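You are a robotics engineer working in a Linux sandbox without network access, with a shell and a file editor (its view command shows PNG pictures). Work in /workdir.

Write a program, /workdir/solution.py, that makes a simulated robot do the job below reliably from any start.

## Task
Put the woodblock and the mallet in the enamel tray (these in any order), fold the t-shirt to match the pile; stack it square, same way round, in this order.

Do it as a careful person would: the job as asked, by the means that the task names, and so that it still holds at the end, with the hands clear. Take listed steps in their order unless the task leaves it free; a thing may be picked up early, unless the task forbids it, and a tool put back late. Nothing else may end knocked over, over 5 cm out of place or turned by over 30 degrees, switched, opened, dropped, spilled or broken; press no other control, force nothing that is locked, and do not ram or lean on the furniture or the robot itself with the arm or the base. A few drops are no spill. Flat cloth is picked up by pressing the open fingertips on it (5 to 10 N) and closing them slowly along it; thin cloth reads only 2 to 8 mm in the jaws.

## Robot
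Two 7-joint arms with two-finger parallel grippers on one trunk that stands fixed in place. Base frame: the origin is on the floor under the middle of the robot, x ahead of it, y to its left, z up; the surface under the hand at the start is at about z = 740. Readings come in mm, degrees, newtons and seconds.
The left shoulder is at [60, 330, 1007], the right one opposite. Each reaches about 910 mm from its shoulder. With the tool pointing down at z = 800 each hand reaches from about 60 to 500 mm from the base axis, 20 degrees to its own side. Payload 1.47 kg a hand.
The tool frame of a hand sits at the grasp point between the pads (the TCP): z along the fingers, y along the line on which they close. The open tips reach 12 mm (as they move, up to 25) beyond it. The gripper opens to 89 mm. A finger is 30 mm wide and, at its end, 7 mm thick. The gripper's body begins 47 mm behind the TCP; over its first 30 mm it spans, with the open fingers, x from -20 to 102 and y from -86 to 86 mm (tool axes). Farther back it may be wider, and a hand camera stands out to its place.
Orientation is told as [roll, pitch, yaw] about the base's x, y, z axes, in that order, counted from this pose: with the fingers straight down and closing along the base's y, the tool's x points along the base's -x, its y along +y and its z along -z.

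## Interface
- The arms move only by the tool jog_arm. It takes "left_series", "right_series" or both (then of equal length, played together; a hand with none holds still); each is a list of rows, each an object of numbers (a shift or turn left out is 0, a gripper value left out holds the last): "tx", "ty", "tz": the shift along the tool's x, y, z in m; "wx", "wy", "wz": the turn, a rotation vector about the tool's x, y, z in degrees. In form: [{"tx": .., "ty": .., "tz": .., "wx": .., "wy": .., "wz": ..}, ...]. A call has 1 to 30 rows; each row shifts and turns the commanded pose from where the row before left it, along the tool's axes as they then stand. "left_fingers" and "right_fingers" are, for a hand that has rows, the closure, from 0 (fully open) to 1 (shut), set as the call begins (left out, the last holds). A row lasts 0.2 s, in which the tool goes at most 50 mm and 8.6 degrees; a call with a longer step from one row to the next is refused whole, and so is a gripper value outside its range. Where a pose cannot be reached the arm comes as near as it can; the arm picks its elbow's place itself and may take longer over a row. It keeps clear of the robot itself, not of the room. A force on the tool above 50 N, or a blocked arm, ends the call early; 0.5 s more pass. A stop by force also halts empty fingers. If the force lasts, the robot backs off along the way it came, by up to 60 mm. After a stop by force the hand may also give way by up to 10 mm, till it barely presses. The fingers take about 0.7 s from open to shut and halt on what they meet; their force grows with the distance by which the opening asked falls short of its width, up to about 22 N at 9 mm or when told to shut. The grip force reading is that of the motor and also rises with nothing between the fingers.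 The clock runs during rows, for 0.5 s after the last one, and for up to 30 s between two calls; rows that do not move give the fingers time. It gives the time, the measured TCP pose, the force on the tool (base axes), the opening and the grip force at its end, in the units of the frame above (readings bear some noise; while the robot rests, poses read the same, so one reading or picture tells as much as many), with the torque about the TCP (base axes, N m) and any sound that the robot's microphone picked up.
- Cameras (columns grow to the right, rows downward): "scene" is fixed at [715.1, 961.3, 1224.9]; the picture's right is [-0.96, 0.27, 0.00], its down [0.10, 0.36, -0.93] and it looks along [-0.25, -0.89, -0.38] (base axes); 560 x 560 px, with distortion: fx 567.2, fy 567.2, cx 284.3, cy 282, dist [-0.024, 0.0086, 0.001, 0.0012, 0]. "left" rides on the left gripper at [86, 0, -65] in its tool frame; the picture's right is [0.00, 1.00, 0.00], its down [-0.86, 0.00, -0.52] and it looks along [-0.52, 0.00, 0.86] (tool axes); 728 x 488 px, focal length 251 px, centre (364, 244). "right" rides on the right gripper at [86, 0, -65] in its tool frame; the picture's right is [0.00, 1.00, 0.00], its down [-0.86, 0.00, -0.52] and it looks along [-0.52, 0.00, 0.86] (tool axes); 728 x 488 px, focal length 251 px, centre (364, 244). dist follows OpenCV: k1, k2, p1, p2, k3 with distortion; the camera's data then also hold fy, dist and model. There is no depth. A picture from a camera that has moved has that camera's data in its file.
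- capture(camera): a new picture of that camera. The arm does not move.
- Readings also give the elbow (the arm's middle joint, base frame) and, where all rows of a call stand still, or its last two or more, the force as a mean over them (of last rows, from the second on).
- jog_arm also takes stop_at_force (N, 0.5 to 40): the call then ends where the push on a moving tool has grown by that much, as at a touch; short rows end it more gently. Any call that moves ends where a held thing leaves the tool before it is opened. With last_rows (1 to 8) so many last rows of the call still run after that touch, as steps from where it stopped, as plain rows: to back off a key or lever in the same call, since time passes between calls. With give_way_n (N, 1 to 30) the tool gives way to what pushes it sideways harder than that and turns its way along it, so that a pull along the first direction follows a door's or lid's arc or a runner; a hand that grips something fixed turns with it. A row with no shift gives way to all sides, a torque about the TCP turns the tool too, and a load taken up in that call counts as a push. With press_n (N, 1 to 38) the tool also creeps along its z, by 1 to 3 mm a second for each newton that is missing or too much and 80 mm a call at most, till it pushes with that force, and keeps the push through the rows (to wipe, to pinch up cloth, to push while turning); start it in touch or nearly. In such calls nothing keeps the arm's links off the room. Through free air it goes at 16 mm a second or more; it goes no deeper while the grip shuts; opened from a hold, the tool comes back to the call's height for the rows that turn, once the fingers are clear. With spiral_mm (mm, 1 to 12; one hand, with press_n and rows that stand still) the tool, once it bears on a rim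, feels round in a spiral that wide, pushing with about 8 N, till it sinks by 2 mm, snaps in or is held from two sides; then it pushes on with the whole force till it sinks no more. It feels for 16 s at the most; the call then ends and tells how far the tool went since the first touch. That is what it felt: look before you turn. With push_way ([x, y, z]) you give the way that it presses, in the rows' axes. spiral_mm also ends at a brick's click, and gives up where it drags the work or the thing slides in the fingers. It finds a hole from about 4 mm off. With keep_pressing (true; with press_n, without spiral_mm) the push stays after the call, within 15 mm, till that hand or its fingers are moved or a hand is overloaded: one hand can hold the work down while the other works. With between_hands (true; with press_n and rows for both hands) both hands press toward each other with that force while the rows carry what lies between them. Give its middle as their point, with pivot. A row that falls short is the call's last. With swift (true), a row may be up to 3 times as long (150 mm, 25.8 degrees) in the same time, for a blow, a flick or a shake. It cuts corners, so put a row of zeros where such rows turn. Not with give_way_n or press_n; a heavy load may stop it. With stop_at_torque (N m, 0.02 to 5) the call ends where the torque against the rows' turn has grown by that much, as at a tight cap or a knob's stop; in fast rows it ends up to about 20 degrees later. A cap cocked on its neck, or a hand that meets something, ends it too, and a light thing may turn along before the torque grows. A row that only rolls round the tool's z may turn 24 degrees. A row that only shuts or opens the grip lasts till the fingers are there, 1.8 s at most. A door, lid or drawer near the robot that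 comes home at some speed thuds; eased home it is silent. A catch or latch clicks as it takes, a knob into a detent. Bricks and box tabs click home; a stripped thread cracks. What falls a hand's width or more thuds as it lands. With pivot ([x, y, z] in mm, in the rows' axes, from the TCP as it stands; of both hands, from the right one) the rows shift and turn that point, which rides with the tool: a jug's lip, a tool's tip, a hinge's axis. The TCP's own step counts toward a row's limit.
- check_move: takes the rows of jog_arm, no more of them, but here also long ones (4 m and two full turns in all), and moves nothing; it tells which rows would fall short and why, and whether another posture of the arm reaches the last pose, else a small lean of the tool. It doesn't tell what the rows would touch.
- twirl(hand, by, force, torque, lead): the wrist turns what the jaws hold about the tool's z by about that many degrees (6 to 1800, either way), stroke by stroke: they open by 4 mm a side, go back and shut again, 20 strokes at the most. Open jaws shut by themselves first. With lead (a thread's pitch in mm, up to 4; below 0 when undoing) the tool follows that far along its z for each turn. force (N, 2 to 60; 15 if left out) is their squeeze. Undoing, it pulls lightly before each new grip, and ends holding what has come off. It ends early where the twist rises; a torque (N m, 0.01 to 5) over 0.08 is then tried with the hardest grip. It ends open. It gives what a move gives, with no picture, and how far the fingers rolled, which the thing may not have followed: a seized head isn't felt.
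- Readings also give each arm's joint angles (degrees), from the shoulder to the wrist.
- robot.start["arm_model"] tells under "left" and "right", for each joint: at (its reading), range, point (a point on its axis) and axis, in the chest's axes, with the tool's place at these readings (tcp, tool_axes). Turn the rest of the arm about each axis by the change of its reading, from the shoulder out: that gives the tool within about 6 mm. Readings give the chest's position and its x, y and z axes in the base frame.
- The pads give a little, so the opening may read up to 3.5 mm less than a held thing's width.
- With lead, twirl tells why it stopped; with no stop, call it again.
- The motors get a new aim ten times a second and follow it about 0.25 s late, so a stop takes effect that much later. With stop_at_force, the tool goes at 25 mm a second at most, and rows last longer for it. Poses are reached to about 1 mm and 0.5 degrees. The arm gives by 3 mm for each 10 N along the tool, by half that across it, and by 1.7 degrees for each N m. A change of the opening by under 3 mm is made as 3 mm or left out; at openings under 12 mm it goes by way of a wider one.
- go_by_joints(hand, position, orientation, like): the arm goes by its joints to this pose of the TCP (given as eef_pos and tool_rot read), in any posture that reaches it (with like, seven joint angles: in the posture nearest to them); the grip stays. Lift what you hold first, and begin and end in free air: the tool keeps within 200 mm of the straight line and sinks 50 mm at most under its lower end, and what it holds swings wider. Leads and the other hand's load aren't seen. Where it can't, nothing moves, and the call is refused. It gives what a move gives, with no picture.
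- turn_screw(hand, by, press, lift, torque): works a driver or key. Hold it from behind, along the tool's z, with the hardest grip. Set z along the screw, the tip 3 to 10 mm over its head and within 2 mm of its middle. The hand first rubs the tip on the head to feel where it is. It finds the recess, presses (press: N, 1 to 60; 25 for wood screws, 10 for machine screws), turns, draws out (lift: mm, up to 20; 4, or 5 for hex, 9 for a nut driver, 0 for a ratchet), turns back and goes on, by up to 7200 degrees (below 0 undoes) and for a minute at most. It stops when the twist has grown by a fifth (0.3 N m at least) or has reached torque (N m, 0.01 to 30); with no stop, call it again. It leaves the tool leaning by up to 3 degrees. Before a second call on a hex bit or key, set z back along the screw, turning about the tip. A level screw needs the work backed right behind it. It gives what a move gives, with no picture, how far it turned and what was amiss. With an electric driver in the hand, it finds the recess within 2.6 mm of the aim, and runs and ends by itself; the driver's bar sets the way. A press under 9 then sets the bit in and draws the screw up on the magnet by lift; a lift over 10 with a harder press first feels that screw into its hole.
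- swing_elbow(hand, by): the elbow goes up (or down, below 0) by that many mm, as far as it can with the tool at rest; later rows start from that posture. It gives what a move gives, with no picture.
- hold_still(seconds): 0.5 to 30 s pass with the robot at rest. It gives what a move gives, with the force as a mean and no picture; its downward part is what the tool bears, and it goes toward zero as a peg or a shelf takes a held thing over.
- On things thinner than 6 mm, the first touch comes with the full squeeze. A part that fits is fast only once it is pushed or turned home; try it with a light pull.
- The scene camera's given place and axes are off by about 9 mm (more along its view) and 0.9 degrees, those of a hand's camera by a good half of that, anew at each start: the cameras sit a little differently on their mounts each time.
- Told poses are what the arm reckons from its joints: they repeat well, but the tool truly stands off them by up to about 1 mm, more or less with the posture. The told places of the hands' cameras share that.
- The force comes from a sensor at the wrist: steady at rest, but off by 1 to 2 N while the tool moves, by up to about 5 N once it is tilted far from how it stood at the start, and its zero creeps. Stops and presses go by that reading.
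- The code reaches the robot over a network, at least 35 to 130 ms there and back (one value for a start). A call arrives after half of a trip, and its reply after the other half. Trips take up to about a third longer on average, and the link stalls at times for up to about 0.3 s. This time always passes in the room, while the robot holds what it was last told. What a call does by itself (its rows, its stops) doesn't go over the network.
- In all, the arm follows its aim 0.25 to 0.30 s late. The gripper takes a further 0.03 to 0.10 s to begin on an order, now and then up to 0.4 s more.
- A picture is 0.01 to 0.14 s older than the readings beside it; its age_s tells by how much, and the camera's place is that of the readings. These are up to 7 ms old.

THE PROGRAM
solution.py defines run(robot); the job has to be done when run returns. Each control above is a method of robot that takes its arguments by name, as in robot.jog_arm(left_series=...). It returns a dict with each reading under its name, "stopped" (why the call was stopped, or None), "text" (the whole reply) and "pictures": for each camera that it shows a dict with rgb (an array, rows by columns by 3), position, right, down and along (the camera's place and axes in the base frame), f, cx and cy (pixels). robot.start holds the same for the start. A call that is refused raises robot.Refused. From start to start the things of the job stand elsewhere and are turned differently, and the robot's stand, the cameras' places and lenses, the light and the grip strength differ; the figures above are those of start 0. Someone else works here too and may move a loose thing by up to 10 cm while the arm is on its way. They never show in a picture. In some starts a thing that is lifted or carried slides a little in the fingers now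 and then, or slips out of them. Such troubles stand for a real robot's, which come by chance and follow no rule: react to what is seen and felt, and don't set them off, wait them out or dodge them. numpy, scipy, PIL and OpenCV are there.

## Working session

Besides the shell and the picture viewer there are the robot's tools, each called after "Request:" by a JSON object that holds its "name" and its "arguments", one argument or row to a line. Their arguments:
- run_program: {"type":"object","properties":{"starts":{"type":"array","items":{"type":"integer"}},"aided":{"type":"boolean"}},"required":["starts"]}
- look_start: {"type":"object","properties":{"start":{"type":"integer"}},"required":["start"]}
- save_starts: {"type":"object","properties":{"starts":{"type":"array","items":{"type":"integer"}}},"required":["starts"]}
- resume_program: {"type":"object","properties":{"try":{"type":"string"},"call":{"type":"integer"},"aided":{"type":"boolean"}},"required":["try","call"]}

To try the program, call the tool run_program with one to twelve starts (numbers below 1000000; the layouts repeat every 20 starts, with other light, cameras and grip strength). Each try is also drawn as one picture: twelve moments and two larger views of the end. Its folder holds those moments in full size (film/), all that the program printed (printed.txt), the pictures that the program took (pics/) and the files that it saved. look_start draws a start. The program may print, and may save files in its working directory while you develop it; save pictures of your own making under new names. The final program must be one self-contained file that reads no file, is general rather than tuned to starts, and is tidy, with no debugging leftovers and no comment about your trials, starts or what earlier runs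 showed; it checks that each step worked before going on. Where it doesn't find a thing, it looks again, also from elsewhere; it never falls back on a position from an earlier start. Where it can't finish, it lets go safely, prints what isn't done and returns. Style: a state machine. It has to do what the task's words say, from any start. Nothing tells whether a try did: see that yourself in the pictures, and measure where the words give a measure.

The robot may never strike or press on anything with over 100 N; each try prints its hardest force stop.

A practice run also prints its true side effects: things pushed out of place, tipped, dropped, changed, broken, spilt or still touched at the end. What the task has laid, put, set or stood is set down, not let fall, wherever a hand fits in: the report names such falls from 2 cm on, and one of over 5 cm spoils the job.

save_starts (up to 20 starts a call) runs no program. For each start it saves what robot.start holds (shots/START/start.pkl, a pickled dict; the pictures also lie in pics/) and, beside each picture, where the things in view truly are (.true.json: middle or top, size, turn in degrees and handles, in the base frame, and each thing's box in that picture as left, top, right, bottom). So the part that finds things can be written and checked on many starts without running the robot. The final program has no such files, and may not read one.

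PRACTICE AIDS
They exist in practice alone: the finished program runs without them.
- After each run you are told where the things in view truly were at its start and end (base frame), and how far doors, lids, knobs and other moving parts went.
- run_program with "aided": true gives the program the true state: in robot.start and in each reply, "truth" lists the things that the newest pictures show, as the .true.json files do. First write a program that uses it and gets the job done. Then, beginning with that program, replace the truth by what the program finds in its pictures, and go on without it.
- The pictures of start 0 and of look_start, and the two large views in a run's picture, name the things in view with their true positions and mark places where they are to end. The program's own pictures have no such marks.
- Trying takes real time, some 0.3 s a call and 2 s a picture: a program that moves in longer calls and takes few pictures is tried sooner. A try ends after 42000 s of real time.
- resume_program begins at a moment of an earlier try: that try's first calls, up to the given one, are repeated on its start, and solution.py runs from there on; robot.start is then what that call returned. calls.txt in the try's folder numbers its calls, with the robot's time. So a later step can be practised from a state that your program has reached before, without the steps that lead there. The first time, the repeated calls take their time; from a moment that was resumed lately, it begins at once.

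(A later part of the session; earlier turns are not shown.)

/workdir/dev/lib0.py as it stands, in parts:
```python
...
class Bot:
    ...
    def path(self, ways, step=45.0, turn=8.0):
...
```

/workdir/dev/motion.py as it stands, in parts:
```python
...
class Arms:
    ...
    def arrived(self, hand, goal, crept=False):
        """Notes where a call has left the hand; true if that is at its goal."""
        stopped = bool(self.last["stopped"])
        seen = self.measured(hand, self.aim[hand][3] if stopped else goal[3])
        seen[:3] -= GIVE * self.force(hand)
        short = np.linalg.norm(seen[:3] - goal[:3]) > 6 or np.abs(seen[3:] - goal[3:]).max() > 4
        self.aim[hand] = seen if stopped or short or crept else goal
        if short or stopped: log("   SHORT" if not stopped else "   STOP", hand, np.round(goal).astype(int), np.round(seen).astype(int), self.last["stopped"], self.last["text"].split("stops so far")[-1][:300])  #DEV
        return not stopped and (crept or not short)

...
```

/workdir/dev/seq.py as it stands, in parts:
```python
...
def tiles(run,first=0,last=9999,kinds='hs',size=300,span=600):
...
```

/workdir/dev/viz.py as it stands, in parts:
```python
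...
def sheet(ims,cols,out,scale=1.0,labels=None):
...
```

```bash
cd /workdir; cat dev/seq.py; for s in 20 21; do echo "=========== $s"; grep -vE "^\[.*(down|stretch|set |woodblock|mallet|press)|like|tray|tool " runs/008_start$s/dev.log | cut -c1-230; done
```

```text
"""seq.py RUN [first_call] [last_call]: sheet of flattened hand pictures and scene crops."""
import sys,glob,re,numpy as np,cv2
sys.path.insert(0,'/workdir/dev')
from viz import *
def tiles(run,first=0,last=9999,kinds='hs',size=300,span=600):
    ims=[];labs=[];cen=None
    fs=sorted(glob.glob(f'/workdir/runs/{run}/pics/*.png'))
    for f in fs:
        n,cam=re.search(r'(\d+)_(\w+)\.png',f).groups(); n=int(n)
        if n<first or n>last: continue
        c=load(f)
        if cam=='scene':
            if 's' not in kinds or cen is None: continue
            u,v=proj(c,[*cen,820])[0].astype(int); u=np.clip(u,130,430); v=np.clip(v,130,430)
            ims.append(cv2.resize(c['rgb'][v-130:v+130,u-130:u+130],(size,size),interpolation=cv2.INTER_CUBIC)); labs.append(f'{run[-2:]}:{n} scene')
        else:
            cen=c['position'][:2]
            if 'h' not in kinds: continue
            im=ortho(c,cen[0]-span/2,cen[0]+span/2,cen[1]-span/2,cen[1]+span/2,span/size,750)
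            im=np.clip(im*(200/np.percentile(im,99)),0,255).astype(np.uint8)
            ims.append(im); labs.append(f'{run[-2:]}:{n} {cam[0]} {cen[0]:.0f},{cen[1]:.0f}')
    return ims,labs
if __name__=='__main__':
    a=sys.argv
    ims,labs=tiles(a[1],int(a[2]) if len(a)>2 else 0,int(a[3]) if len(a)>3 else 9999,a[4] if len(a)>4 else 'hs')
    sheet(ims,6 if len(ims)>15 else 5,'/tmp/seq.png',labels=labs); print(len(ims))
=========== 20
layout 0 {'face': 1, 'side': 'a', 'C': (90, 130, (15, 38), 44), 'T': (90, 52, 22, 56), 'A': True}
== survey
   error {'left': [-5.0, 4.4, -6.9], 'right': [-4.9, 2.8, 0.0]} edge 304.0 heap [540. -99.]
== check_tools
== put_away
left_eef_pos: [463.8, 418.5, 795.8]
left_tool_rot: [0.0, 0.1, 170.1]
left_wrist_force: [-0.1, 0.3, 0.1]
left_moment: [0.02, 0.04, 0.0]
left_grip_width: 20.0
left_grip_force: 28.5
left_joint angles: [9.3, 7.8, -21.3, 140.5, 5.3, 32.2, -26.2]
left_elbow: [150.0, 335.0, 1291.1]
right_eef_pos
== check_tools
== put_away
left_eef_pos: [512.7, 344.6, 772.2]
left_tool_rot: [0.0, -0.1, 170.1]
left_wrist_force: [0.1, 0.3, 0.2]
left_moment: [-0.01, 0.08, 0.0]
left_grip_width: 20.0
left_grip_force: 27.8
left_joint angles: [-1.0, 16.7, -0.8, 132.2, 0.3, 31.2, -11.9]
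left_elbow: [194.2, 333.0, 1273.0]
right_eef_p
== check_tools
== choose_lane
   truth pile own [[615,-86,741],[543,-96,741],[487,8,741],[592,-168,741],[453,-69,745]] top 849.0 open 0.21 rect [[438,-47],[608,-188],[639,-142],[487,26]]
   pile [ 539. -439.] 8 217x184 [[540.0, -437.0, 771.0], -81.0]
   lane 21 -75 21
== inspect
   truth inspect own [[615,-86,741],[543,-96,741],[487,8,741],[592,-168,741],[453,-69,745]] top 849.0 open 0.21 rect [[438,-47],[608,-188],[639,-142],[487,26]]
   shirt area 29188 print 128 None
== open_by_tips
   tips [[486.0, 22.0], [608.0, -190.0]] [[487.0, -2.0], [596.0, -171.0]]
[  423| 88.5] pinch     l:[488,-3,743,180,0,-8] F[0,0,6] w4.0 e[224,1242] r:[598,-170,743,-180,0,8] F[0,0,8] w6.0 e[-287,1228]
[  584| 91.3] lift      l:[524,201,1148,180,0,0] F[0,-1,-1] w4.0 e[306,1294] r:[524,-159,1150,-180,0,0] F[0,1,0] w6.0 e[-301,1290]
[  824| 95.7] lay       l:[739,209,767,180,0,0] F[0,-1,1] w4.0 e[271,1124] r:[740,-168,768,-180,1,0] F[0,2,1] w6.0 e[-272,1118]
[  886| 97.9] release   l:[744,209,835,180,2,-1] F[0,0,0] w40.0 e[274,1150] r:[744,-168,835,-180,4,1] F[0,0,0] w40.0 e[-276,1151]
== inspect
   truth inspect own [[498,-161,748],[506,157,742],[739,213,749],[735,-186,756],[657,11,746]] top 783.0 open 0.63 rect [[506,157],[498,-161],[777,-188],[767,204]]
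   shirt area 93388 print 136 (array([506.,  -4.]), -2, 314, 277)
== lay_by_hem
[ 1253|121.7] pinch     l:[525,138,742,223,0,0] F[1,-2,5] w4.0 e[268,1253] r:[516,-148,742,-226,1,0] F[1,2,4] w2.8 e[-271,1258]
[ 1383|125.1] lift2     l:[684,165,1236,225,29,-8] F[0,-1,-1] w3.6 e[296,1275] r:[684,-124,1236,-225,30,9] F[0,1,0] w2.8 e[-286,1270]
[ 1565|130.1] lay2      l:[363,171,758,225,0,0] F[0,-2,0] w3.6 e[309,1302] r:[364,-130,757,-225,0,0] F[0,3,0] w2.8 e[-297,1298]
[ 1606|132.9] release   l:[344,185,828,225,0,0] F[0,0,0] w35.6 e[344,1301] r:[345,-144,827,-225,0,0] F[0,0,0] w36.0 e[-334,1304]
== inspect
   truth inspect own [[350,-129,748],[322,155,744],[624,191,746],[641,-144,749],[748,39,742]] top 768.0 open 0.92 rect [[322,155],[344,-132],[701,-143],[685,215]]
   shirt area 139364 print 0 (array([336.,   8.]), 3, 288, 429)
== fold_sides
[ 1710|146.8] pinch     l:[351,144,742,184,0,0] F[1,0,5] w4.4 e[297,1298] r:[450,-299,1000,-180,0,0] F[0,0,0] w36.0 e[-333,1303]
[ 1775|148.6] side      l:[352,68,755,184,0,0] F[0,1,0] w4.4 e[275,1292] r:[450,-299,1000,-180,0,0] F[0,0,0] w36.0 e[-333,1303]
[ 1828|150.5] release   l:[354,39,825,184,0,0] F[0,1,0] w34.4 e[294,1300] r:[450,-299,1000,-180,0,0] F[0,1,0] w36.0 e[-333,1303]
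   truth corner own [[346,-129,748],[333,58,757],[609,178,745],[641,-144,749],[747,41,742]] top 768.0 open 0.83 rect [[322,90],[340,-134],[701,-142],[676,203]]
   collar [427.   3.] edges [[84, -155], [92, -153], [96, -154], [108, -157], [119, -157], [132, -160], [188, -209], [187, -204], [179, -181], [122, -121]]
   frame [331.  10.] 3.8 L 432
[ 1948|160.5] pinch     l:[623,203,744,184,0,0] F[0,-1,6] w2.8 e[284,1217] r:[450,-299,1000,-180,0,0] F[0,1,0] w36.0 e[-333,1303]
[ 2017|162.4] side      l:[630,61,759,184,0,0] F[0,0,0] w2.8 e[232,1185] r:[450,-299,1000,-180,0,0] F[0,0,0] w36.0 e[-333,1303]
[ 2082|164.5] release   l:[632,31,830,184,0,0] F[0,0,0] w33.6 e[227,1195] r:[450,-299,1000,-180,0,0] F[0,1,0] w36.0 e[-333,1303]
   truth sleeve own [[346,-129,748],[340,36,761],[614,80,769],[641,-143,749],[745,43,742]] top 774.0 open 0.73 rect [[324,92],[340,-134],[701,-142],[733,123]]
   collar [428.   2.] edges [[82, -156], [91, -157], [95, -156], [100, -159], [103, -160], [100, -163], [93, -209], [87, -208], [88, -189], [87, -137]]
   frame [330.  10.] 4.1 L 429
[ 2399|180.7] pinch     l:[450,340,1000,180,0,0] F[0,0,0] w88.8 e[330,1302] r:[361,-123,742,-176,0,0] F[0,1,5] w5.6 e[-287,1294]
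[ 2477|182.6] side      l:[450,340,1000,180,0,0] F[0,0,0] w88.8 e[330,1302] r:[355,-47,754,-176,0,0] F[0,0,0] w4.8 e[-266,1288]
[ 2563|184.6] release   l:[450,340,1000,180,0,0] F[0,0,0] w88.8 e[330,1303] r:[353,-17,825,-176,0,0] F[0,0,0] w33.6 e[-285,1298]
   truth corner own [[336,-41,761],[339,26,761],[611,78,769],[623,-144,750],[741,37,742]] top 775.0 open 0.65 rect [[319,81],[332,-79],[684,-145],[733,118]]
   collar [428.  -7.] edges [[74, -97], [83, -96], [90, -111], [97, -128], [98, -143], [97, -158], [90, -211], [85, -204], [86, -187], [83, -128]]
   frame [332.   3.] 4.1 L 428
[ 2729|199.6] pinch     l:[450,341,1000,180,0,0] F[0,0,0] w88.8 e[330,1303] r:[629,-168,743,-176,0,0] F[0,1,5] w2.8 e[-272,1207]
[ 2807|201.5] side      l:[450,341,1000,180,0,0] F[0,0,0] w88.8 e[330,1303] r:[614,12,767,-176,0,0] F[0,1,-1] w2.8 e[-205,1170]
[ 2863|203.4] release   l:[450,341,1000,180,0,0] F[0,0,0] w88.8 e[330,1303] r:[612,42,837,-176,0,0] F[0,0,0] w34.0 e[-199,1177]
   truth sleeve own [[348,-27,754],[339,26,761],[611,78,769],[606,0,748],[740,35,742]] top 780.0 open 0.54 rect [[319,81],[336,-85],[727,-61],[733,115]]
   collar [422.  -2.] edges [[83, -92], [92, -97], [97, -100], [104, -103], [107, -102], [104, -101], [97, -100], [90, -101], [91, -104], [88, -99]]
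   frame [327.   1.] 4.1 L 428
== fold_half
   half top 431 hem 2 edges 92 -101 goal -1 to 39
[ 3028|219.9] pinch     l:[703,102,743,184,1,-15] F[-1,0,6] w4.0 e[315,1137] r:[715,-53,742,-176,-1,15] F[-1,0,7] w3.6 e[-245,1106]
[ 3324|225.5] half      l:[359,79,775,54,3,-38] F[0,1,0] w3.6 e[484,1229] r:[371,-72,776,-46,-3,38] F[0,1,0] w3.6 e[-312,1295]
[ 3487|229.1] release   l:[348,108,845,54,3,-38] F[0,0,0] w35.6 e[533,1223] r:[363,-103,845,-46,-3,38] F[0,1,0] w35.6 e[-468,1268]
   truth half own [[349,-31,748],[333,55,758],[409,91,751],[457,-65,759],[327,10,747]] top 789.0 open 0.3 rect [[319,81],[337,-85],[536,-78],[516,126]]
   packet [428.   7.] -173 216x229 fill 0.86
== stack
[ 3872|253.5] twisted   l:[486,6,732,241,0,0] F[0,1,4] w88.8 e[153,1221] r:[451,-299,1000,-180,0,0] F[0,0,0] w35.6 e[-381,1299]
   truth twist own [[570,30,749],[572,-54,756],[490,-78,751],[467,84,758],[585,-12,748]] top 790.0 open 0.29 rect [[381,-95],[579,-85],[592,81],[393,111]]
   packet [489.   2.] -3 217x224 fill 0.84
   truth pile own [[570,30,749],[572,-54,756],[490,-78,751],[467,84,758],[585,-12,748]] top 790.0 open 0.29 rect [[381,-95],[579,-85],[592,81],[393,111]]
   pile [ 538. -439.] 9 216x184 [[540.0, -437.0, 771.0], -81.0]
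   stack edges 107 -109
[ 4217|272.8] pinch     l:[550,83,744,177,-1,-24] F[-1,-2,5] w5.6 e[287,1236] r:[544,-83,747,-183,1,11] F[1,4,10] w5.6 e[-276,1243]
[ 4334|274.6] lift3     l:[475,88,973,177,-1,-24] F[0,-3,0] w5.2 e[318,1304] r:[465,-83,973,-183,0,10] F[0,4,-1] w5.6 e[-312,1303]
[ 4513|278.1] over      l:[408,-374,966,189,5,-34] F[1,-3,0] w5.2 e[142,1196] r:[431,-543,964,-172,1,-10] F[0,4,0] w5.6 e[-341,1304]
[ 4652|281.1] stack     l:[581,-348,806,188,13,-44] F[0,-3,0] w5.2 e[135,1069] r:[607,-517,794,-172,1,-10] F[-2,3,5] w5.2 e[-359,1240]
[ 4767|284.6] release   l:[579,-328,875,188,13,-44] F[0,1,0] w40.4 e[157,1126] r:[608,-521,861,-171,1,-10] F[0,0,0] w39.2 e[-357,1258]
   truth end own [[554,-488,783],[614,-483,787],[563,-538,805],[480,-361,784],[634,-441,783]] top 831.0 open 0.32 rect [[408,-393],[470,-578],[646,-532],[599,-334]]
=========== 21
layout 1 {'face': 0, 'side': 'two', 'C': (90, 130, (15, 38), 44), 'T': (90, 52, 22, 56), 'A': True}
== survey
   error {'left': [3.4, 1.2, -3.0], 'right': [-3.2, 4.3, 0.0]} edge 254.0 heap [485.  10.]
== check_tools
== put_away
left_eef_pos: [416.9, 483.9, 796.3]
left_tool_rot: [0.0, 0.0, -158.1]
left_wrist_force: [0.0, -0.2, 1.1]
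left_moment: [0.0, 0.06, 0.01]
left_grip_width: 20.0
left_grip_force: 28.0
left_joint angles: [-3.1, 3.6, -20.0, 145.5, 2.3, 31.2, -3.1]
left_elbow: [125.8, 352.0, 1296.0]
right_eef_po
== check_tools
== put_away
left_eef_pos: [468.7, 433.4, 772.3]
left_tool_rot: [0.1, 0.1, -158.0]
left_wrist_force: [-0.4, 0.1, 0.6]
left_moment: [0.02, -0.09, 0.01]
left_grip_width: 20.0
left_grip_force: 28.0
left_joint angles: [-7.3, 12.2, -6.7, 139.2, 3.1, 28.5, 5.5]
left_elbow: [171.0, 350.1, 1282.0]
right_eef_p
== check_tools
== choose_lane
   truth pile own [[565,14,741],[493,4,741],[437,108,741],[542,-68,741],[403,31,745]] top 849.0 open 0.21 rect [[388,53],[558,-88],[589,-42],[437,126]]
   pile [ 437. -395.] -7 214x182 [[439.0, -394.0, 771.0], -97.0]
   lane 93 -37 93
== inspect
   truth inspect own [[565,14,741],[493,4,741],[437,108,741],[542,-68,741],[403,31,745]] top 849.0 open 0.21 rect [[388,53],[558,-88],[589,-42],[437,126]]
   shirt area 29188 print 144 None
== open_by_tips
   tips [[434.0, 122.0], [560.0, -88.0]] [[436.0, 99.0], [547.0, -69.0]]
[  304| 78.3] pinch     l:[437,98,743,180,0,-8] F[1,-1,5] w4.1 e[272,1278] r:[549,-67,744,-180,0,8] F[-1,0,9] w6.4 e[-251,1234]
[  453| 81.2] lift      l:[484,273,1151,180,0,0] F[0,0,0] w4.1 e[332,1304] r:[485,-87,1150,-180,0,0] F[0,1,0] w6.4 e[-289,1292]
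[  755| 86.9] lay       l:[401,281,765,180,0,0] F[0,-1,0] w4.1 e[326,1302] r:[400,-96,765,-180,0,0] F[0,1,0] w6.4 e[-282,1289]
[  819| 88.9] release   l:[396,282,835,180,0,0] F[0,0,0] w40.0 e[348,1303] r:[395,-97,835,-180,0,0] F[0,0,0] w40.5 e[-305,1302]
== inspect
   truth inspect own [[656,-88,742],[655,229,749],[402,293,750],[377,-116,766],[472,64,742]] top 778.0 open 0.68 rect [[350,-110],[656,-88],[655,229],[363,283]]
   shirt area 102732 print 3640 (array([657.,  69.]), -180, 312, 309)
== lay_by_hem
[  920|104.6] pinch     l:[646,211,742,135,0,0] F[-1,-2,5] w3.2 e[288,1203] r:[646,-72,742,-135,0,0] F[0,2,4] w2.8 e[-233,1170]
[ 1069|109.7] lift2     l:[644,236,1236,90,22,-4] F[0,-1,0] w3.2 e[311,1281] r:[645,-51,1235,-90,27,13] F[1,0,0] w2.8 e[-277,1273]
[ 1270|114.7] lay2      l:[325,247,759,45,0,0] F[0,-4,0] w3.2 e[336,1304] r:[326,-62,759,-45,0,0] F[0,4,0] w2.8 e[-283,1296]
[ 1313|117.4] release   l:[305,262,827,45,0,0] F[0,0,0] w36.4 e[367,1278] r:[305,-77,828,-45,0,0] F[0,0,0] w35.6 e[-325,1304]
== inspect
   truth inspect own [[288,-9,754],[320,263,758],[595,257,746],[595,-112,741],[715,102,743]] top 770.0 open 0.92 rect [[283,-12],[596,-130],[673,261],[302,264]]
   shirt area 138608 print 0 (array([297., 126.]), -4, 282, 428)
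== fold_sides
[ 1451|137.0] pinch     l:[596,296,744,177,0,0] F[-1,-1,7] w2.8 e[317,1237] r:[329,259,748,-115,11,23] F[1,-1,4] w4.8 e[-135,1211]
[ 1563|139.6] side      l:[588,136,759,178,0,0] F[0,0,0] w2.8 e[269,1230] r:[320,187,755,-115,10,23] F[1,-1,1] w4.3 e[-175,1245]
[ 1641|142.4] release   l:[586,107,830,178,0,0] F[0,0,0] w34.0 e[268,1247] r:[320,158,824,-115,10,23] F[0,-1,0] w33.6 e[-234,1281]
   truth side own [[286,-13,754],[308,171,773],[583,172,768],[596,-111,741],[708,116,745]] top 773.0 open 0.73 rect [[282,190],[282,-16],[595,-125],[689,214]]
   collar [419.  11.] edges [[67, -155], [75, -159], [81, -163], [85, -164], [87, -164], [90, -164], [90, -216], [94, -240], [104, -191], [102, -103]]
   frame [294. 124.] -0.6 L 422
[ 1938|161.5] pinch     l:[309,-10,748,126,15,-20] F[0,-1,7] w4.1 e[247,1286] r:[590,-115,742,-181,0,0] F[-1,1,5] w2.0 e[-253,1218]
[ 2102|165.9] side      l:[313,61,755,126,12,-17] F[0,0,1] w2.8 e[331,1291] r:[592,152,767,-181,4,4] F[0,0,0] w2.0 e[-150,1121]
[ 2176|168.5] release   l:[313,91,825,126,10,-15] F[0,-1,0] w34.0 e[498,1246] r:[592,182,837,-181,8,7] F[0,0,0] w34.0 e[-149,1141]
   truth side own [[299,65,751],[306,167,773],[579,166,765],[601,153,768],[705,109,744]] top 777.0 open 0.51 rect [[281,186],[280,27],[684,30],[686,207]]
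   collar [421.  -5.] edges [[66, -101], [72, -102], [76, -102], [79, -101], [79, -101], [80, -98], [80, -98], [81, -97], [89, -95], [94, -92]]
   frame [287. 119.] -0.6 L 427
== fold_half
   half top 429 hem -4 edges 94 -90 goal -12 to 37
[ 2435|189.6] pinch     l:[668,189,743,179,0,-15] F[0,-1,6] w4.1 e[358,1177] r:[667,43,742,-181,0,15] F[0,-1,6] w4.3 e[-206,1122]
[ 2742|195.0] half      l:[324,178,776,49,-2,-37] F[0,-1,-1] w3.6 e[580,1168] r:[323,35,775,-50,0,38] F[0,-1,1] w4.1 e[-287,1288]
[ 2846|197.8] release   l:[314,207,846,49,-2,-37] F[0,-1,-1] w35.6 e[585,1132] r:[313,5,845,-51,0,38] F[0,-1,0] w36.0 e[-294,1299]
   truth half own [[290,65,752],[314,166,762],[361,186,759],[418,56,754],[290,104,747]] top 794.0 open 0.29 rect [[281,186],[280,24],[477,13],[484,202]]
   packet [384. 106.] 180 210x226 fill 0.86
== stack
[ 3210|220.7] twisted   l:[446,105,732,65,0,0] F[-1,0,7] w89.2 e[306,1264] r:[450,-228,1000,-180,0,0] F[0,0,0] w36.0 e[-334,1304]
   truth twist own [[538,151,753],[521,48,754],[475,26,759],[409,156,749],[544,112,747]] top 793.0 open 0.29 rect [[346,193],[354,4],[555,31],[547,194]]
   packet [449. 105.] 4 210x227 fill 0.85
   truth pile own [[538,151,753],[521,48,754],[475,26,759],[409,156,749],[544,112,747]] top 793.0 open 0.29 rect [[346,193],[354,4],[555,31],[547,194]]
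   pile [ 437. -395.] -7 213x182 [[439.0, -394.0, 771.0], -97.0]
   stack edges 109 -107
   SHORT right [ 509   23  737 -176   -1   10] [ 512   28  742 -175    0   11] None time: 243.3
left_eef_pos: [495.6, 203.9, 766.2]
left_tool_rot: [24.4, 0.0, -176.1]
left_wrist_force: [-0.1, -4.2, 6.7]
left_moment: [-0.06, 0.07, -0.04]
left_grip_width: 4.1
left_grip_force: 27.8
left_joint angles: [0.4, 17.8, 9.4, 134.3, 45.0, 30.2, -26.6]
left_elbow: [199.1, 319.9, 1270.1]
right_e
[ 3560|243.3] pinch     l:[496,194,743,184,2,-24] F[0,-4,7] w4.1 e[320,1270] r:[511,29,747,-175,0,11] F[0,3,12] w5.6 e[-241,1225]
[ 3658|245.1] lift3     l:[425,189,967,184,1,-24] F[0,-5,-1] w4.1 e[324,1299] r:[436,18,964,-176,-1,9] F[0,4,-1] w5.2 e[-291,1297]
[ 3979|248.7] over      l:[332,-294,958,173,-4,-34] F[0,-6,-1] w4.1 e[217,1258] r:[307,-465,961,-188,-2,-10] F[1,5,-1] w5.2 e[-321,1258]
   SHORT right [ 479 -486  791 -187   -1  -10] [ 474 -492  793 -187   -2  -10] None time: 251.4
left_eef_pos: [499.8, -303.2, 821.8]
left_tool_rot: [34.5, 0.0, 172.5]
left_wrist_force: [-0.9, -6.4, -1.2]
left_moment: [0.0, 0.03, 0.02]
left_grip_width: 4.1
left_grip_force: 27.7
left_joint angles: [35.3, 59.4, 25.1, 66.0, 9.4, 35.6, 30.4]
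left_elbow: [273.1, 152.0, 1115.0]
right_eef_
[ 4248|251.4] stack     l:[498,-317,801,172,-5,-34] F[-1,-6,-1] w4.1 e[152,1115] r:[474,-489,794,-187,-2,-10] F[-1,5,2] w5.2 e[-349,1289]
MISHAP a move with the cloth fell short
[ 4248|251.4] mishap    l:[498,-317,801,172,-5,-34] F[-1,-6,-1] w4.1 e[152,1115] r:[474,-489,794,-187,-2,-10] F[-1,5,2] w5.2 e[-349,1289]
   truth gave up own [[402,-448,783],[485,-485,791],[436,-500,805],[396,-299,779],[532,-421,783]] top 833.0 open 0.32 rect [[325,-489],[514,-508],[529,-316],[322,-306]]
   not found from 449.4754638671875 104.66067504882812
   truth gave up own [[402,-448,783],[485,-485,791],[436,-500,805],[396,-299,779],[532,-421,783]] top 833.0 open 0.32 rect [[325,-489],[514,-508],[529,-316],[322,-306]]
   not found from 539.4754638671875 104.66067504882812
   truth gave up own [[402,-448,783],[485,-485,791],[436,-500,805],[396,-299,779],[532,-421,783]] top 833.0 open 0.32 rect [[325,-489],[514,-508],[529,-316],[322,-306]]
   not found from 359.4754638671875 104.66067504882812
   truth gave up own [[402,-448,783],[485,-485,791],[436,-500,805],[396,-299,779],[532,-421,783]] top 833.0 open 0.32 rect [[325,-489],[514,-508],[529,-316],[322,-306]]
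   not found from 449.4754638671875 244.66067504882812
   truth gave up own [[402,-448,783],[485,-485,791],[436,-500,805],[396,-299,779],[532,-421,783]] top 833.0 open 0.32 rect [[325,-489],[514,-508],[529,-316],[322,-306]]
   not found from 449.4754638671875 -35.339324951171875
   truth gave up own [[402,-448,783],[485,-485,791],[436,-500,805],[396,-299,779],[532,-421,783]] top 833.0 open 0.32 rect [[325,-489],[514,-508],[529,-316],[322,-306]]
   not found from 569.4754638671875 304.6606750488281
   truth gave up own [[402,-448,783],[485,-485,791],[436,-500,805],[396,-299,779],[532,-421,783]] top 833.0 open 0.32 rect [[325,-489],[514,-508],[529,-316],[322,-306]]
   not found from 569.4754638671875 -95.33932495117188
```

```bash
cd /workdir; sed -i 's/self.last\["stopped"\], self.last\["text"\].split("stops so far")\[-1\]\[:300\])/self.last["stopped"])/' dev/motion.py
cat > dev/lg.sh <<'E'
# lg.sh RUN from_state
awk "/^== $2/{p=1} p" /workdir/runs/$1/dev.log | grep -vE "^\[.*(down|stretch|set |woodblock|mallet|press)|like|tray|tool |^left_|^right_|not found|truth gave|truth pile" | sed -E 's/ e\[[-0-9,]*\]//g; s/ rect .*//; s/ [lr]:\[4[45][0-9],-?[0-9]+,1000,[^w]*w[0-9.]*//' | cut -c1-200
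E
python3 dev/seq.py 008_start20 60 999; cp /tmp/seq.png /tmp/s20.png
```

```text
33
```

View /tmp/s20.png

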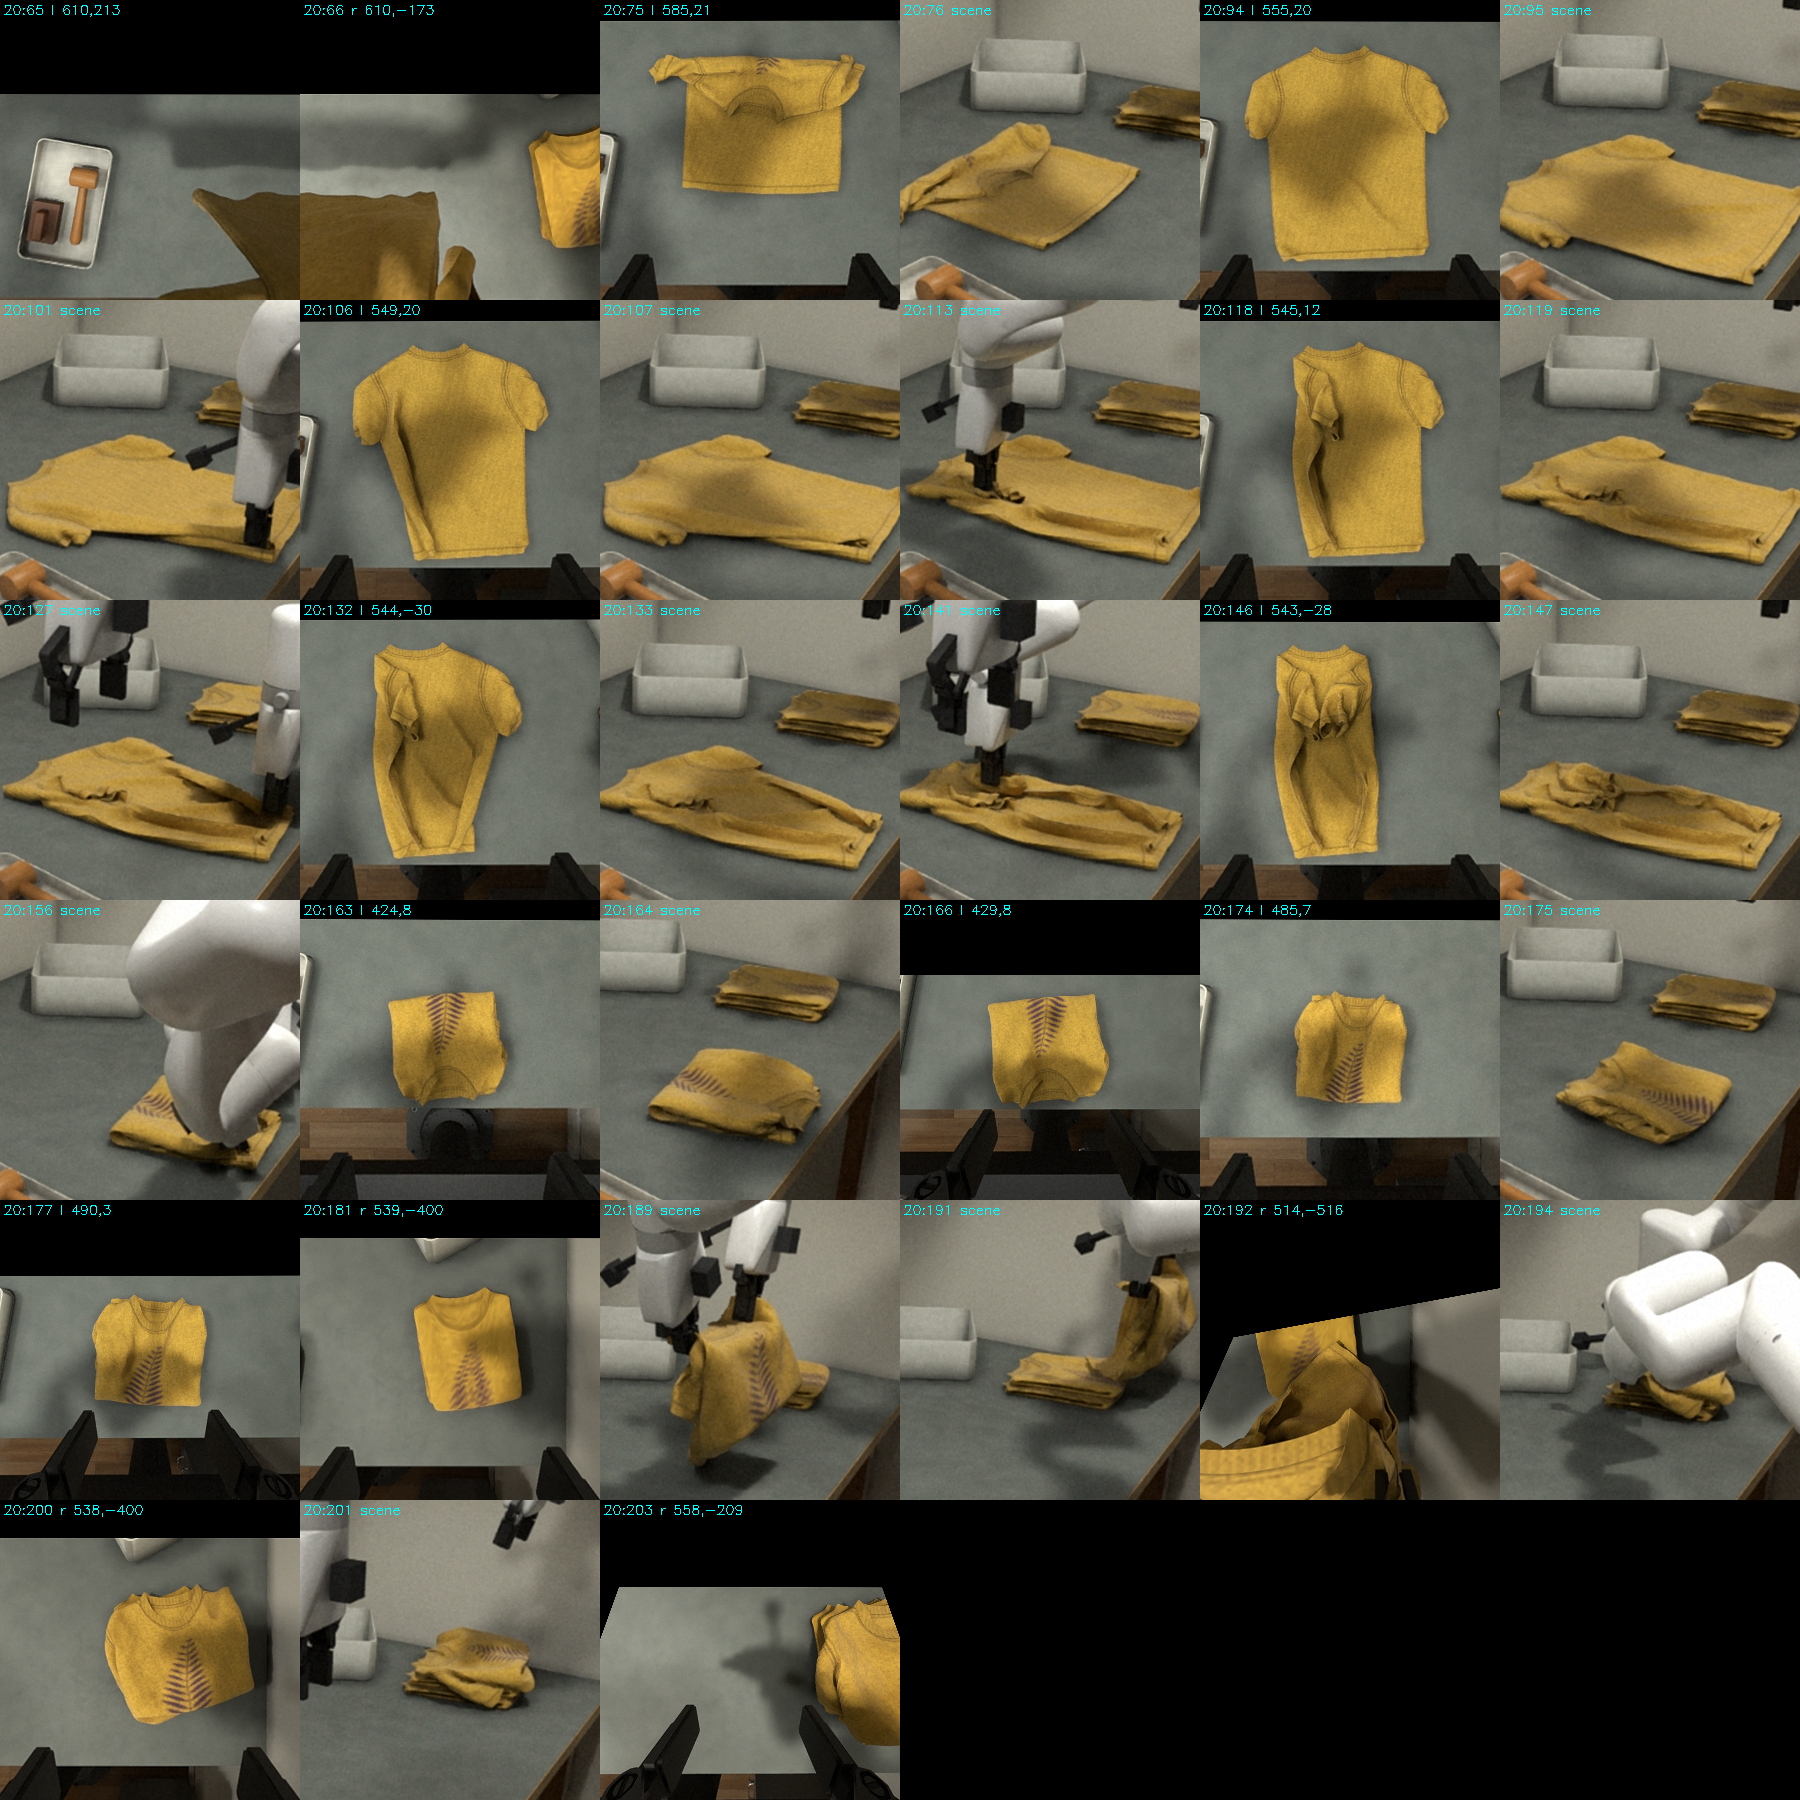

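```bash
cd /workdir; cat > dev/key.py <<'E'
"""key.py ROUND starts.. : per start one row of the last tiles"""
import sys,re
sys.path.insert(0,'/workdir/dev')
from seq import *
def pick(run,which):
    ims,labs=tiles(run,40,9999,'hs',300,500)
    return ims,labs
if __name__=='__main__':
    R=sys.argv[1]; I=[];L=[]
    for s in sys.argv[2:]:
        run=f'{R}_start{s}'; ims,labs=pick(run,0)
        print(s,[l.split(':')[1].split(',')[0] for l in labs])
E
python3 dev/key.py 008 21 23 24 25 26 27 28 29 30 31 32 | cut -c1-900; for s in 23 24 25 26; do echo "=========== $s"; head -1 runs/008_start$s/dev.log; sh dev/lg.sh 008_start$s fold_half; done
```

```text
21 ['45 l 472', '49 r 436', '52 l 485', '53 scene', '63 l 572', '64 r 571', '73 l 546', '74 scene', '92 l 516', '93 scene', '101 scene', '108 l 509', '109 scene', '117 scene', '124 l 504', '125 scene', '134 scene', '141 l 379', '142 scene', '144 l 385', '152 l 446', '153 scene', '155 l 451', '159 r 438', '168 scene', '170 scene', '171 r 395', '173 scene', '181 l 450', '183 l 540', '186 l 360', '188 l 451', '190 l 451', '192 l 570', '194 l 571']
23 ['43 l 477', '46 l 564', '59 l 477', '63 r 464', '67 l 484', '68 scene', '78 l 572', '79 r 571', '88 l 546', '89 scene', '107 l 516', '108 scene', '115 scene', '120 l 516', '121 scene', '128 scene', '133 l 509', '134 scene', '142 scene', '147 l 506', '148 scene', '156 scene', '161 l 509', '162 scene', '171 scene', '178 l 386', '179 scene', '181 l 400', '189 l 446', '190 scene', '192 l 449', '196 r 464', '205 scene', '207 scene', '208 r 427', '210 scene', '216 r 463', '217 scene', '219 r 484']
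24 ['47 l 482', '51 r 492', '55 l 547', '56 scene', '67 l 610', '68 r 611', '77 l 585', '78 scene', '95 l 555', '96 scene', '104 scene', '111 l 561', '112 scene', '120 scene', '127 l 570', '128 scene', '137 scene', '144 l 641', '145 scene', '147 l 686', '151 r 489', '159 scene', '161 scene', '162 r 453', '164 scene', '170 r 488', '171 scene', '173 r 509']
25 ['46 l 367', '50 r 420', '54 l 453', '55 scene', '66 l 572', '67 r 571', '76 l 546', '77 scene', '95 l 516', '96 scene', '103 scene', '109 l 526', '110 scene', '116 scene', '121 l 530', '122 scene', '131 scene', '136 l 534', '137 scene', '145 scene', '150 l 540', '151 scene', '161 scene', '167 l 641', '168 scene', '170 l 656', '174 r 420', '183 scene', '185 scene', '186 r 319', '188 scene', '194 r 420', '195 scene', '197 r 421']
26 ['47 l 376', '51 r 420', '55 l 439', '56 scene', '68 l 572', '69 r 572', '78 l 546', '79 scene', '97 l 516', '98 scene', '106 scene', '113 l 516', '114 scene', '122 scene', '129 l 513', '130 scene', '139 scene', '146 l 381', '147 scene', '149 l 391', '158 l 445', '159 scene', '161 l 451', '165 r 420', '174 scene', '176 scene', '177 r 367', '179 scene', '185 r 421', '186 scene', '188 r 421']
27 ['48 l 425', '52 r 454', '56 l 440', '57 scene', '68 l 571', '69 r 571', '78 l 546', '79 scene', '97 l 516', '98 scene', '105 scene', '110 l 512', '111 scene', '118 scene', '123 l 502', '124 scene', '132 scene', '137 l 506', '138 scene', '146 scene', '151 l 496', '152 scene', '161 scene', '167 l 384', '168 scene', '170 l 372', '178 l 446', '179 scene', '181 l 447', '185 r 456', '193 scene', '195 scene', '204 l 447', '205 scene']
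28 ['49 l 421', '52 l 532', '65 l 419', '69 r 420', '73 l 442', '74 scene', '85 l 572', '86 r 572', '94 l 546', '95 scene', '112 l 516', '113 scene', '120 scene', '125 l 525', '126 scene', '133 scene', '138 l 530', '139 scene', '146 scene', '151 l 527', '152 scene', '160 scene', '165 l 524', '166 scene', '174 scene', '180 l 641', '181 scene', '183 l 639', '187 r 421', '196 scene', '205 l 640', '206 scene']
29 ['47 l 481', '51 r 470', '55 l 538', '56 scene', '67 l 611', '68 r 611', '77 l 584', '78 scene', '97 l 554', '98 scene', '105 scene', '110 l 543', '111 scene', '118 scene', '123 l 534', '124 scene', '132 scene', '137 l 537', '138 scene', '146 scene', '151 l 540', '152 scene', '161 scene', '168 l 423', '169 scene', '171 l 429', '179 l 484', '180 scene', '182 l 484', '186 r 471', '195 scene', '197 scene', '198 r 428', '200 scene', '206 r 469', '207 scene', '209 r 489']
30 ['46 l 410', '50 r 436', '54 l 508', '55 scene', '66 l 572', '67 r 571', '76 l 546', '77 scene', '95 l 516', '96 scene', '103 scene', '108 l 526', '109 scene', '116 scene', '121 l 534', '122 scene', '130 scene', '135 l 529', '136 scene', '144 scene', '149 l 523', '150 scene', '158 scene', '165 l 641', '166 scene', '168 l 645', '172 r 437', '182 scene', '191 l 641', '192 scene']
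31 ['49 l 458', '53 r 421', '57 l 431', '58 scene', '68 l 571', '69 r 571', '78 l 545', '79 scene', '98 l 515', '99 scene', '106 scene', '111 l 515', '112 scene', '118 scene', '123 l 510', '124 scene', '132 scene', '137 l 510', '138 scene', '146 scene', '151 l 507', '152 scene', '160 scene', '169 l 506', '170 scene']
32 ['48 l 442', '52 r 428', '55 l 486', '56 scene', '66 l 571', '67 r 571', '76 l 546', '77 scene', '95 l 515', '96 scene', '104 scene', '111 l 509', '112 scene', '120 scene', '127 l 512', '128 scene', '137 scene', '143 l 390', '144 scene', '146 l 367', '155 l 444', '156 scene', '158 l 444', '162 r 429', '170 scene', '172 scene', '173 r 404', '175 scene', '181 r 430', '182 scene', '184 r 450']
=========== 23
layout 3 {'face': 1, 'side': 'b', 'C': (62, 100, (18, 30), 44), 'T': (65, 46, 22, 50), 'A': True}
== fold_half
   half top 426 hem -14 edges 96 -92 goal -11 to 30
[ 2857|237.6] pinch     l:[686,203,745,152,0,-18] F[-1,0,7] w3.5 r:[686,54,744,-152,1,19] F[-1,-1,6] w3.1
[ 3084|241.5] half      l:[334,189,774,52,0,-30] F[0,0,0] w3.5 r:[334,43,773,-52,0,30] F[0,0,0] w3.1
[ 3176|243.8] release   l:[323,219,844,52,0,-30] F[0,0,0] w35.7 r:[324,13,843,-52,0,30] F[0,0,0] w36.4
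   truth half own [[302,87,754],[330,176,757],[408,168,750],[438,56,749],[306,115,750]] top 782.0 open 0.28
   packet [399. 120.] 180 216x210 fill 0.90
== stack
[ 3565|266.5] twisted   l:[446,118,734,65,0,0] F[0,0,7] w89.9
   truth twist own [[536,158,753],[518,68,756],[439,69,751],[400,183,749],[537,131,747]] top 781.0 open 0.28
   packet [448. 118.] 6 215x210 fill 0.88
   pile [ 463. -288.] 11 209x177 [[463.0, -288.0, 771.0], -80.0]
   stack edges 102 -97
[ 3851|289.8] pinch     l:[503,202,747,160,2,-24] F[-1,-4,8] w4.5 r:[518,55,749,-149,-1,11] F[-2,3,12] w5.9
[ 4033|291.9] lift3     l:[426,195,979,161,2,-24] F[1,-3,0] w4.5 r:[441,43,978,-149,-1,10] F[0,4,0] w5.6
[ 4284|295.2] over      l:[332,-232,970,166,6,-34] F[1,-4,0] w3.8 r:[359,-384,968,-145,2,-9] F[-1,5,0] w5.2
[ 4501|298.4] stack     l:[507,-200,804,166,6,-34] F[0,-4,0] w3.8 r:[537,-350,794,-145,2,-10] F[-2,3,4] w5.2
[ 4659|302.5] release   l:[506,-180,874,165,6,-33] F[0,0,0] w39.9 r:[539,-353,862,-144,2,-10] F[0,0,0] w39.9
   truth end own [[558,-234,792],[543,-339,795],[461,-356,795],[417,-231,793],[556,-266,791]] top 825.0 open 0.29
=========== 24
layout 4 {'face': 1, 'side': 'two', 'C': (90, 130, (15, 38), 44), 'T': (90, 52, 22, 56), 'A': False}
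== fold_half
   half top 430 hem -6 edges 76 -72 goal 14 to 34
[ 2419|194.2] pinch     l:[392,30,744,22,1,-14] F[1,0,2] w11.3 r:[395,-82,743,-18,0,15] F[0,0,9] w5.2
[ 2710|199.2] half      l:[744,24,775,152,3,-39] F[0,0,0] w4.3 r:[746,-82,776,-148,1,39] F[0,0,0] w3.5
[ 2799|201.4] release   l:[752,54,845,152,4,-39] F[0,0,0] w35.7 r:[756,-113,845,-148,3,39] F[0,0,0] w35.7
   truth half own [[775,-16,753],[759,-40,757],[686,-89,749],[672,-46,764],[771,-34,751]] top 783.0 open 0.22
   packet [685. -32.] 0 212x162 fill 0.88
== stack
   pile [ 488. -461.] -4 212x181 [[489.0, -463.0, 771.0], -94.0]
   stack edges 81 -81
[ 3075|228.4] pinch     l:[739,24,747,180,4,-26] F[-1,-2,6] w6.4 r:[742,-87,748,-180,3,12] F[0,3,9] w8.1
[ 3205|230.2] lift3     l:[666,25,967,180,0,-24] F[0,-3,-1] w6.4 r:[666,-90,967,-180,0,10] F[0,3,-1] w7.2
[ 3445|234.1] over      l:[374,-396,960,176,-2,-34] F[0,-4,0] w6.4 r:[366,-513,959,-184,0,-10] F[0,4,0] w7.2
[ 3653|237.2] stack     l:[543,-408,810,176,11,-55] F[-1,-4,0] w6.1 r:[538,-524,794,-184,-1,-10] F[0,4,4] w7.2
[ 3919|240.5] release   l:[548,-388,881,176,12,-55] F[0,0,1] w40.0 r:[538,-528,862,-184,0,-10] F[0,0,0] w40.3
   truth end own [[582,-459,791],[561,-487,798],[481,-534,795],[475,-483,802],[581,-475,788]] top 824.0 open 0.22
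=========== 25
layout 5 {'face': 1, 'side': 'a', 'C': (62, 100, (18, 30), 44), 'T': (65, 46, 22, 50), 'A': False}
== fold_half
   half top 431 hem -1 edges 91 -101 goal -0 to 35
[ 2697|224.2] pinch     l:[357,182,745,31,1,-18] F[0,0,1] w3.7 r:[368,26,744,-25,-1,18] F[-2,-3,7] w6.8
[ 3062|228.0] half      l:[709,196,774,131,2,-30] F[0,0,0] w3.7 r:[719,47,774,-124,2,32] F[0,0,-1] w4.1
[ 3200|230.2] release   l:[717,226,843,132,2,-30] F[0,0,0] w35.7 r:[730,17,843,-124,3,33] F[0,0,-1] w36.0
   truth half own [[726,149,749],[731,96,749],[668,63,755],[630,202,754],[759,119,743]] top 789.0 open 0.3
   packet [656. 117.] 6 221x223 fill 0.86
== stack
   pile [ 364. -360.] 2 222x186 [[364.0, -358.0, 771.0], -87.0]
   stack edges 103 -102
[ 3513|258.8] pinch     l:[713,200,746,161,2,-24] F[-1,-2,8] w4.4 r:[727,49,749,-149,10,17] F[-2,3,7] w6.8
[ 3613|260.8] lift3     l:[632,194,982,161,2,-24] F[0,-3,-2] w4.4 r:[648,38,983,-149,4,13] F[0,3,-2] w6.5
[ 3900|265.2] over      l:[237,-286,975,157,1,-34] F[0,-5,0] w4.4 r:[244,-443,974,-153,0,-10] F[0,4,-1] w6.5
[ 4142|268.2] stack     l:[423,-279,803,157,1,-34] F[0,-4,0] w4.4 r:[430,-436,792,-153,0,-10] F[-2,4,3] w6.5
[ 4313|270.9] release   l:[425,-258,873,157,1,-34] F[0,0,0] w40.5 r:[432,-441,861,-153,0,-10] F[0,0,-1] w40.5
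   truth end own [[367,-410,783],[401,-416,785],[372,-421,808],[337,-289,784],[467,-369,783]] top 832.0 open 0.32
=========== 26
layout 6 {'face': 1, 'side': 'two', 'C': (62, 100, (18, 30), 44), 'T': (90, 52, 22, 56), 'A': True}
== fold_half
   half top 431 hem -4 edges 84 -91 goal 3 to 35
[ 2890|204.4] pinch     l:[672,172,744,157,2,-18] F[-2,1,7] w3.6 r:[682,35,744,-147,-1,18] F[0,0,4] w3.6
[ 3322|208.2] half      l:[320,148,773,56,-2,-27] F[0,0,0] w3.6 r:[329,16,775,-48,-3,30] F[0,0,0] w3.1
[ 3487|211.3] release   l:[307,178,843,57,-3,-26] F[0,0,0] w35.5 r:[322,-14,844,-48,-2,30] F[0,0,0] w36.0
   truth half own [[317,21,757],[307,123,760],[392,116,761],[432,12,753],[299,84,751]] top 788.0 open 0.25
   packet [391.  83.] -175 209x193 fill 0.87
== stack
[ 4031|237.2] twisted   l:[446,83,734,243,0,0] F[-1,0,6] w90.5
   truth twist own [[535,125,757],[517,28,758],[434,57,759],[426,163,752],[532,59,746]] top 787.0 open 0.24
   packet [450.  86.] -13 213x183 fill 0.86
   pile [ 399. -362.] 0 224x190 [[400.0, -361.0, 771.0], -91.0]
   stack edges 88 -89
[ 4448|260.1] pinch     l:[519,136,745,167,-6,-24] F[-2,-2,10] w5.5 r:[490,14,747,-193,3,11] F[2,5,10] w7.9
[ 4566|262.0] lift3     l:[446,152,969,167,-6,-24] F[-1,-4,-1] w5.5 r:[417,27,969,-193,2,10] F[1,4,-1] w7.2
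[ 4742|265.7] over      l:[281,-298,961,180,0,-34] F[0,-5,0] w5.3 r:[280,-429,960,-180,0,-9] F[0,5,0] w7.2
[ 4869|268.9] stack     l:[451,-299,802,180,0,-34] F[-1,-5,0] w5.3 r:[452,-430,795,-180,0,-10] F[-3,5,7] w6.7
[ 5000|272.4] release   l:[453,-278,871,180,0,-34] F[0,0,0] w40.3 r:[453,-433,862,-180,0,-10] F[1,0,0] w40.1
   truth end own [[471,-287,787],[466,-399,789],[382,-410,809],[357,-290,795],[485,-367,783]] top 832.0 open 0.25
```

```bash
cd /workdir; cat > dev/pk.py <<'E'
"""pk.py ROUND start:n,n,n ... : one row per start with the chosen calls' pictures"""
import sys,re
sys.path.insert(0,'/workdir/dev')
from seq import *
R=sys.argv[1]; I=[];L=[]; cols=0
span=int(next((a[5:] for a in sys.argv if a.startswith('span=')),500)); size=int(next((a[5:] for a in sys.argv if a.startswith('size=')),300))
for a in sys.argv[2:]:
    if '=' in a: continue
    s,ns=a.split(':'); ns=[int(n) for n in ns.split(',')]; cols=max(cols,len(ns))
    ims,labs=tiles(f'{R}_start{s}',min(ns)-25,max(ns),'hs',size,span); d={int(l.split(':')[1].split()[0]):(i,l) for i,l in zip(ims,labs)}
    for n in ns:
        i,l=d.get(n,(np.zeros((size,size,3),np.uint8),'')); I.append(i); L.append(l)
sheet(I,cols,'/tmp/seq.png',labels=L)
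E
python3 dev/pk.py 008 21:92,124,141,168,170,0 23:107,161,178,205,216,217 24:95,127,144,159,170,171 25:95,150,167,183,194,195 26:97,129,146,174,185,186 29:97,151,168,195,206,207; cp /tmp/seq.png /tmp/a.png;  python3 dev/pk.py 008 27:97,151,167,193,195,204 28:112,165,180,196,205,206 30:95,149,165,182,191,192 31:98,151,160,169,170,0 32:95,127,143,170,181,182; cp /tmp/seq.png /tmp/b.png
```

```text
(no output)
```

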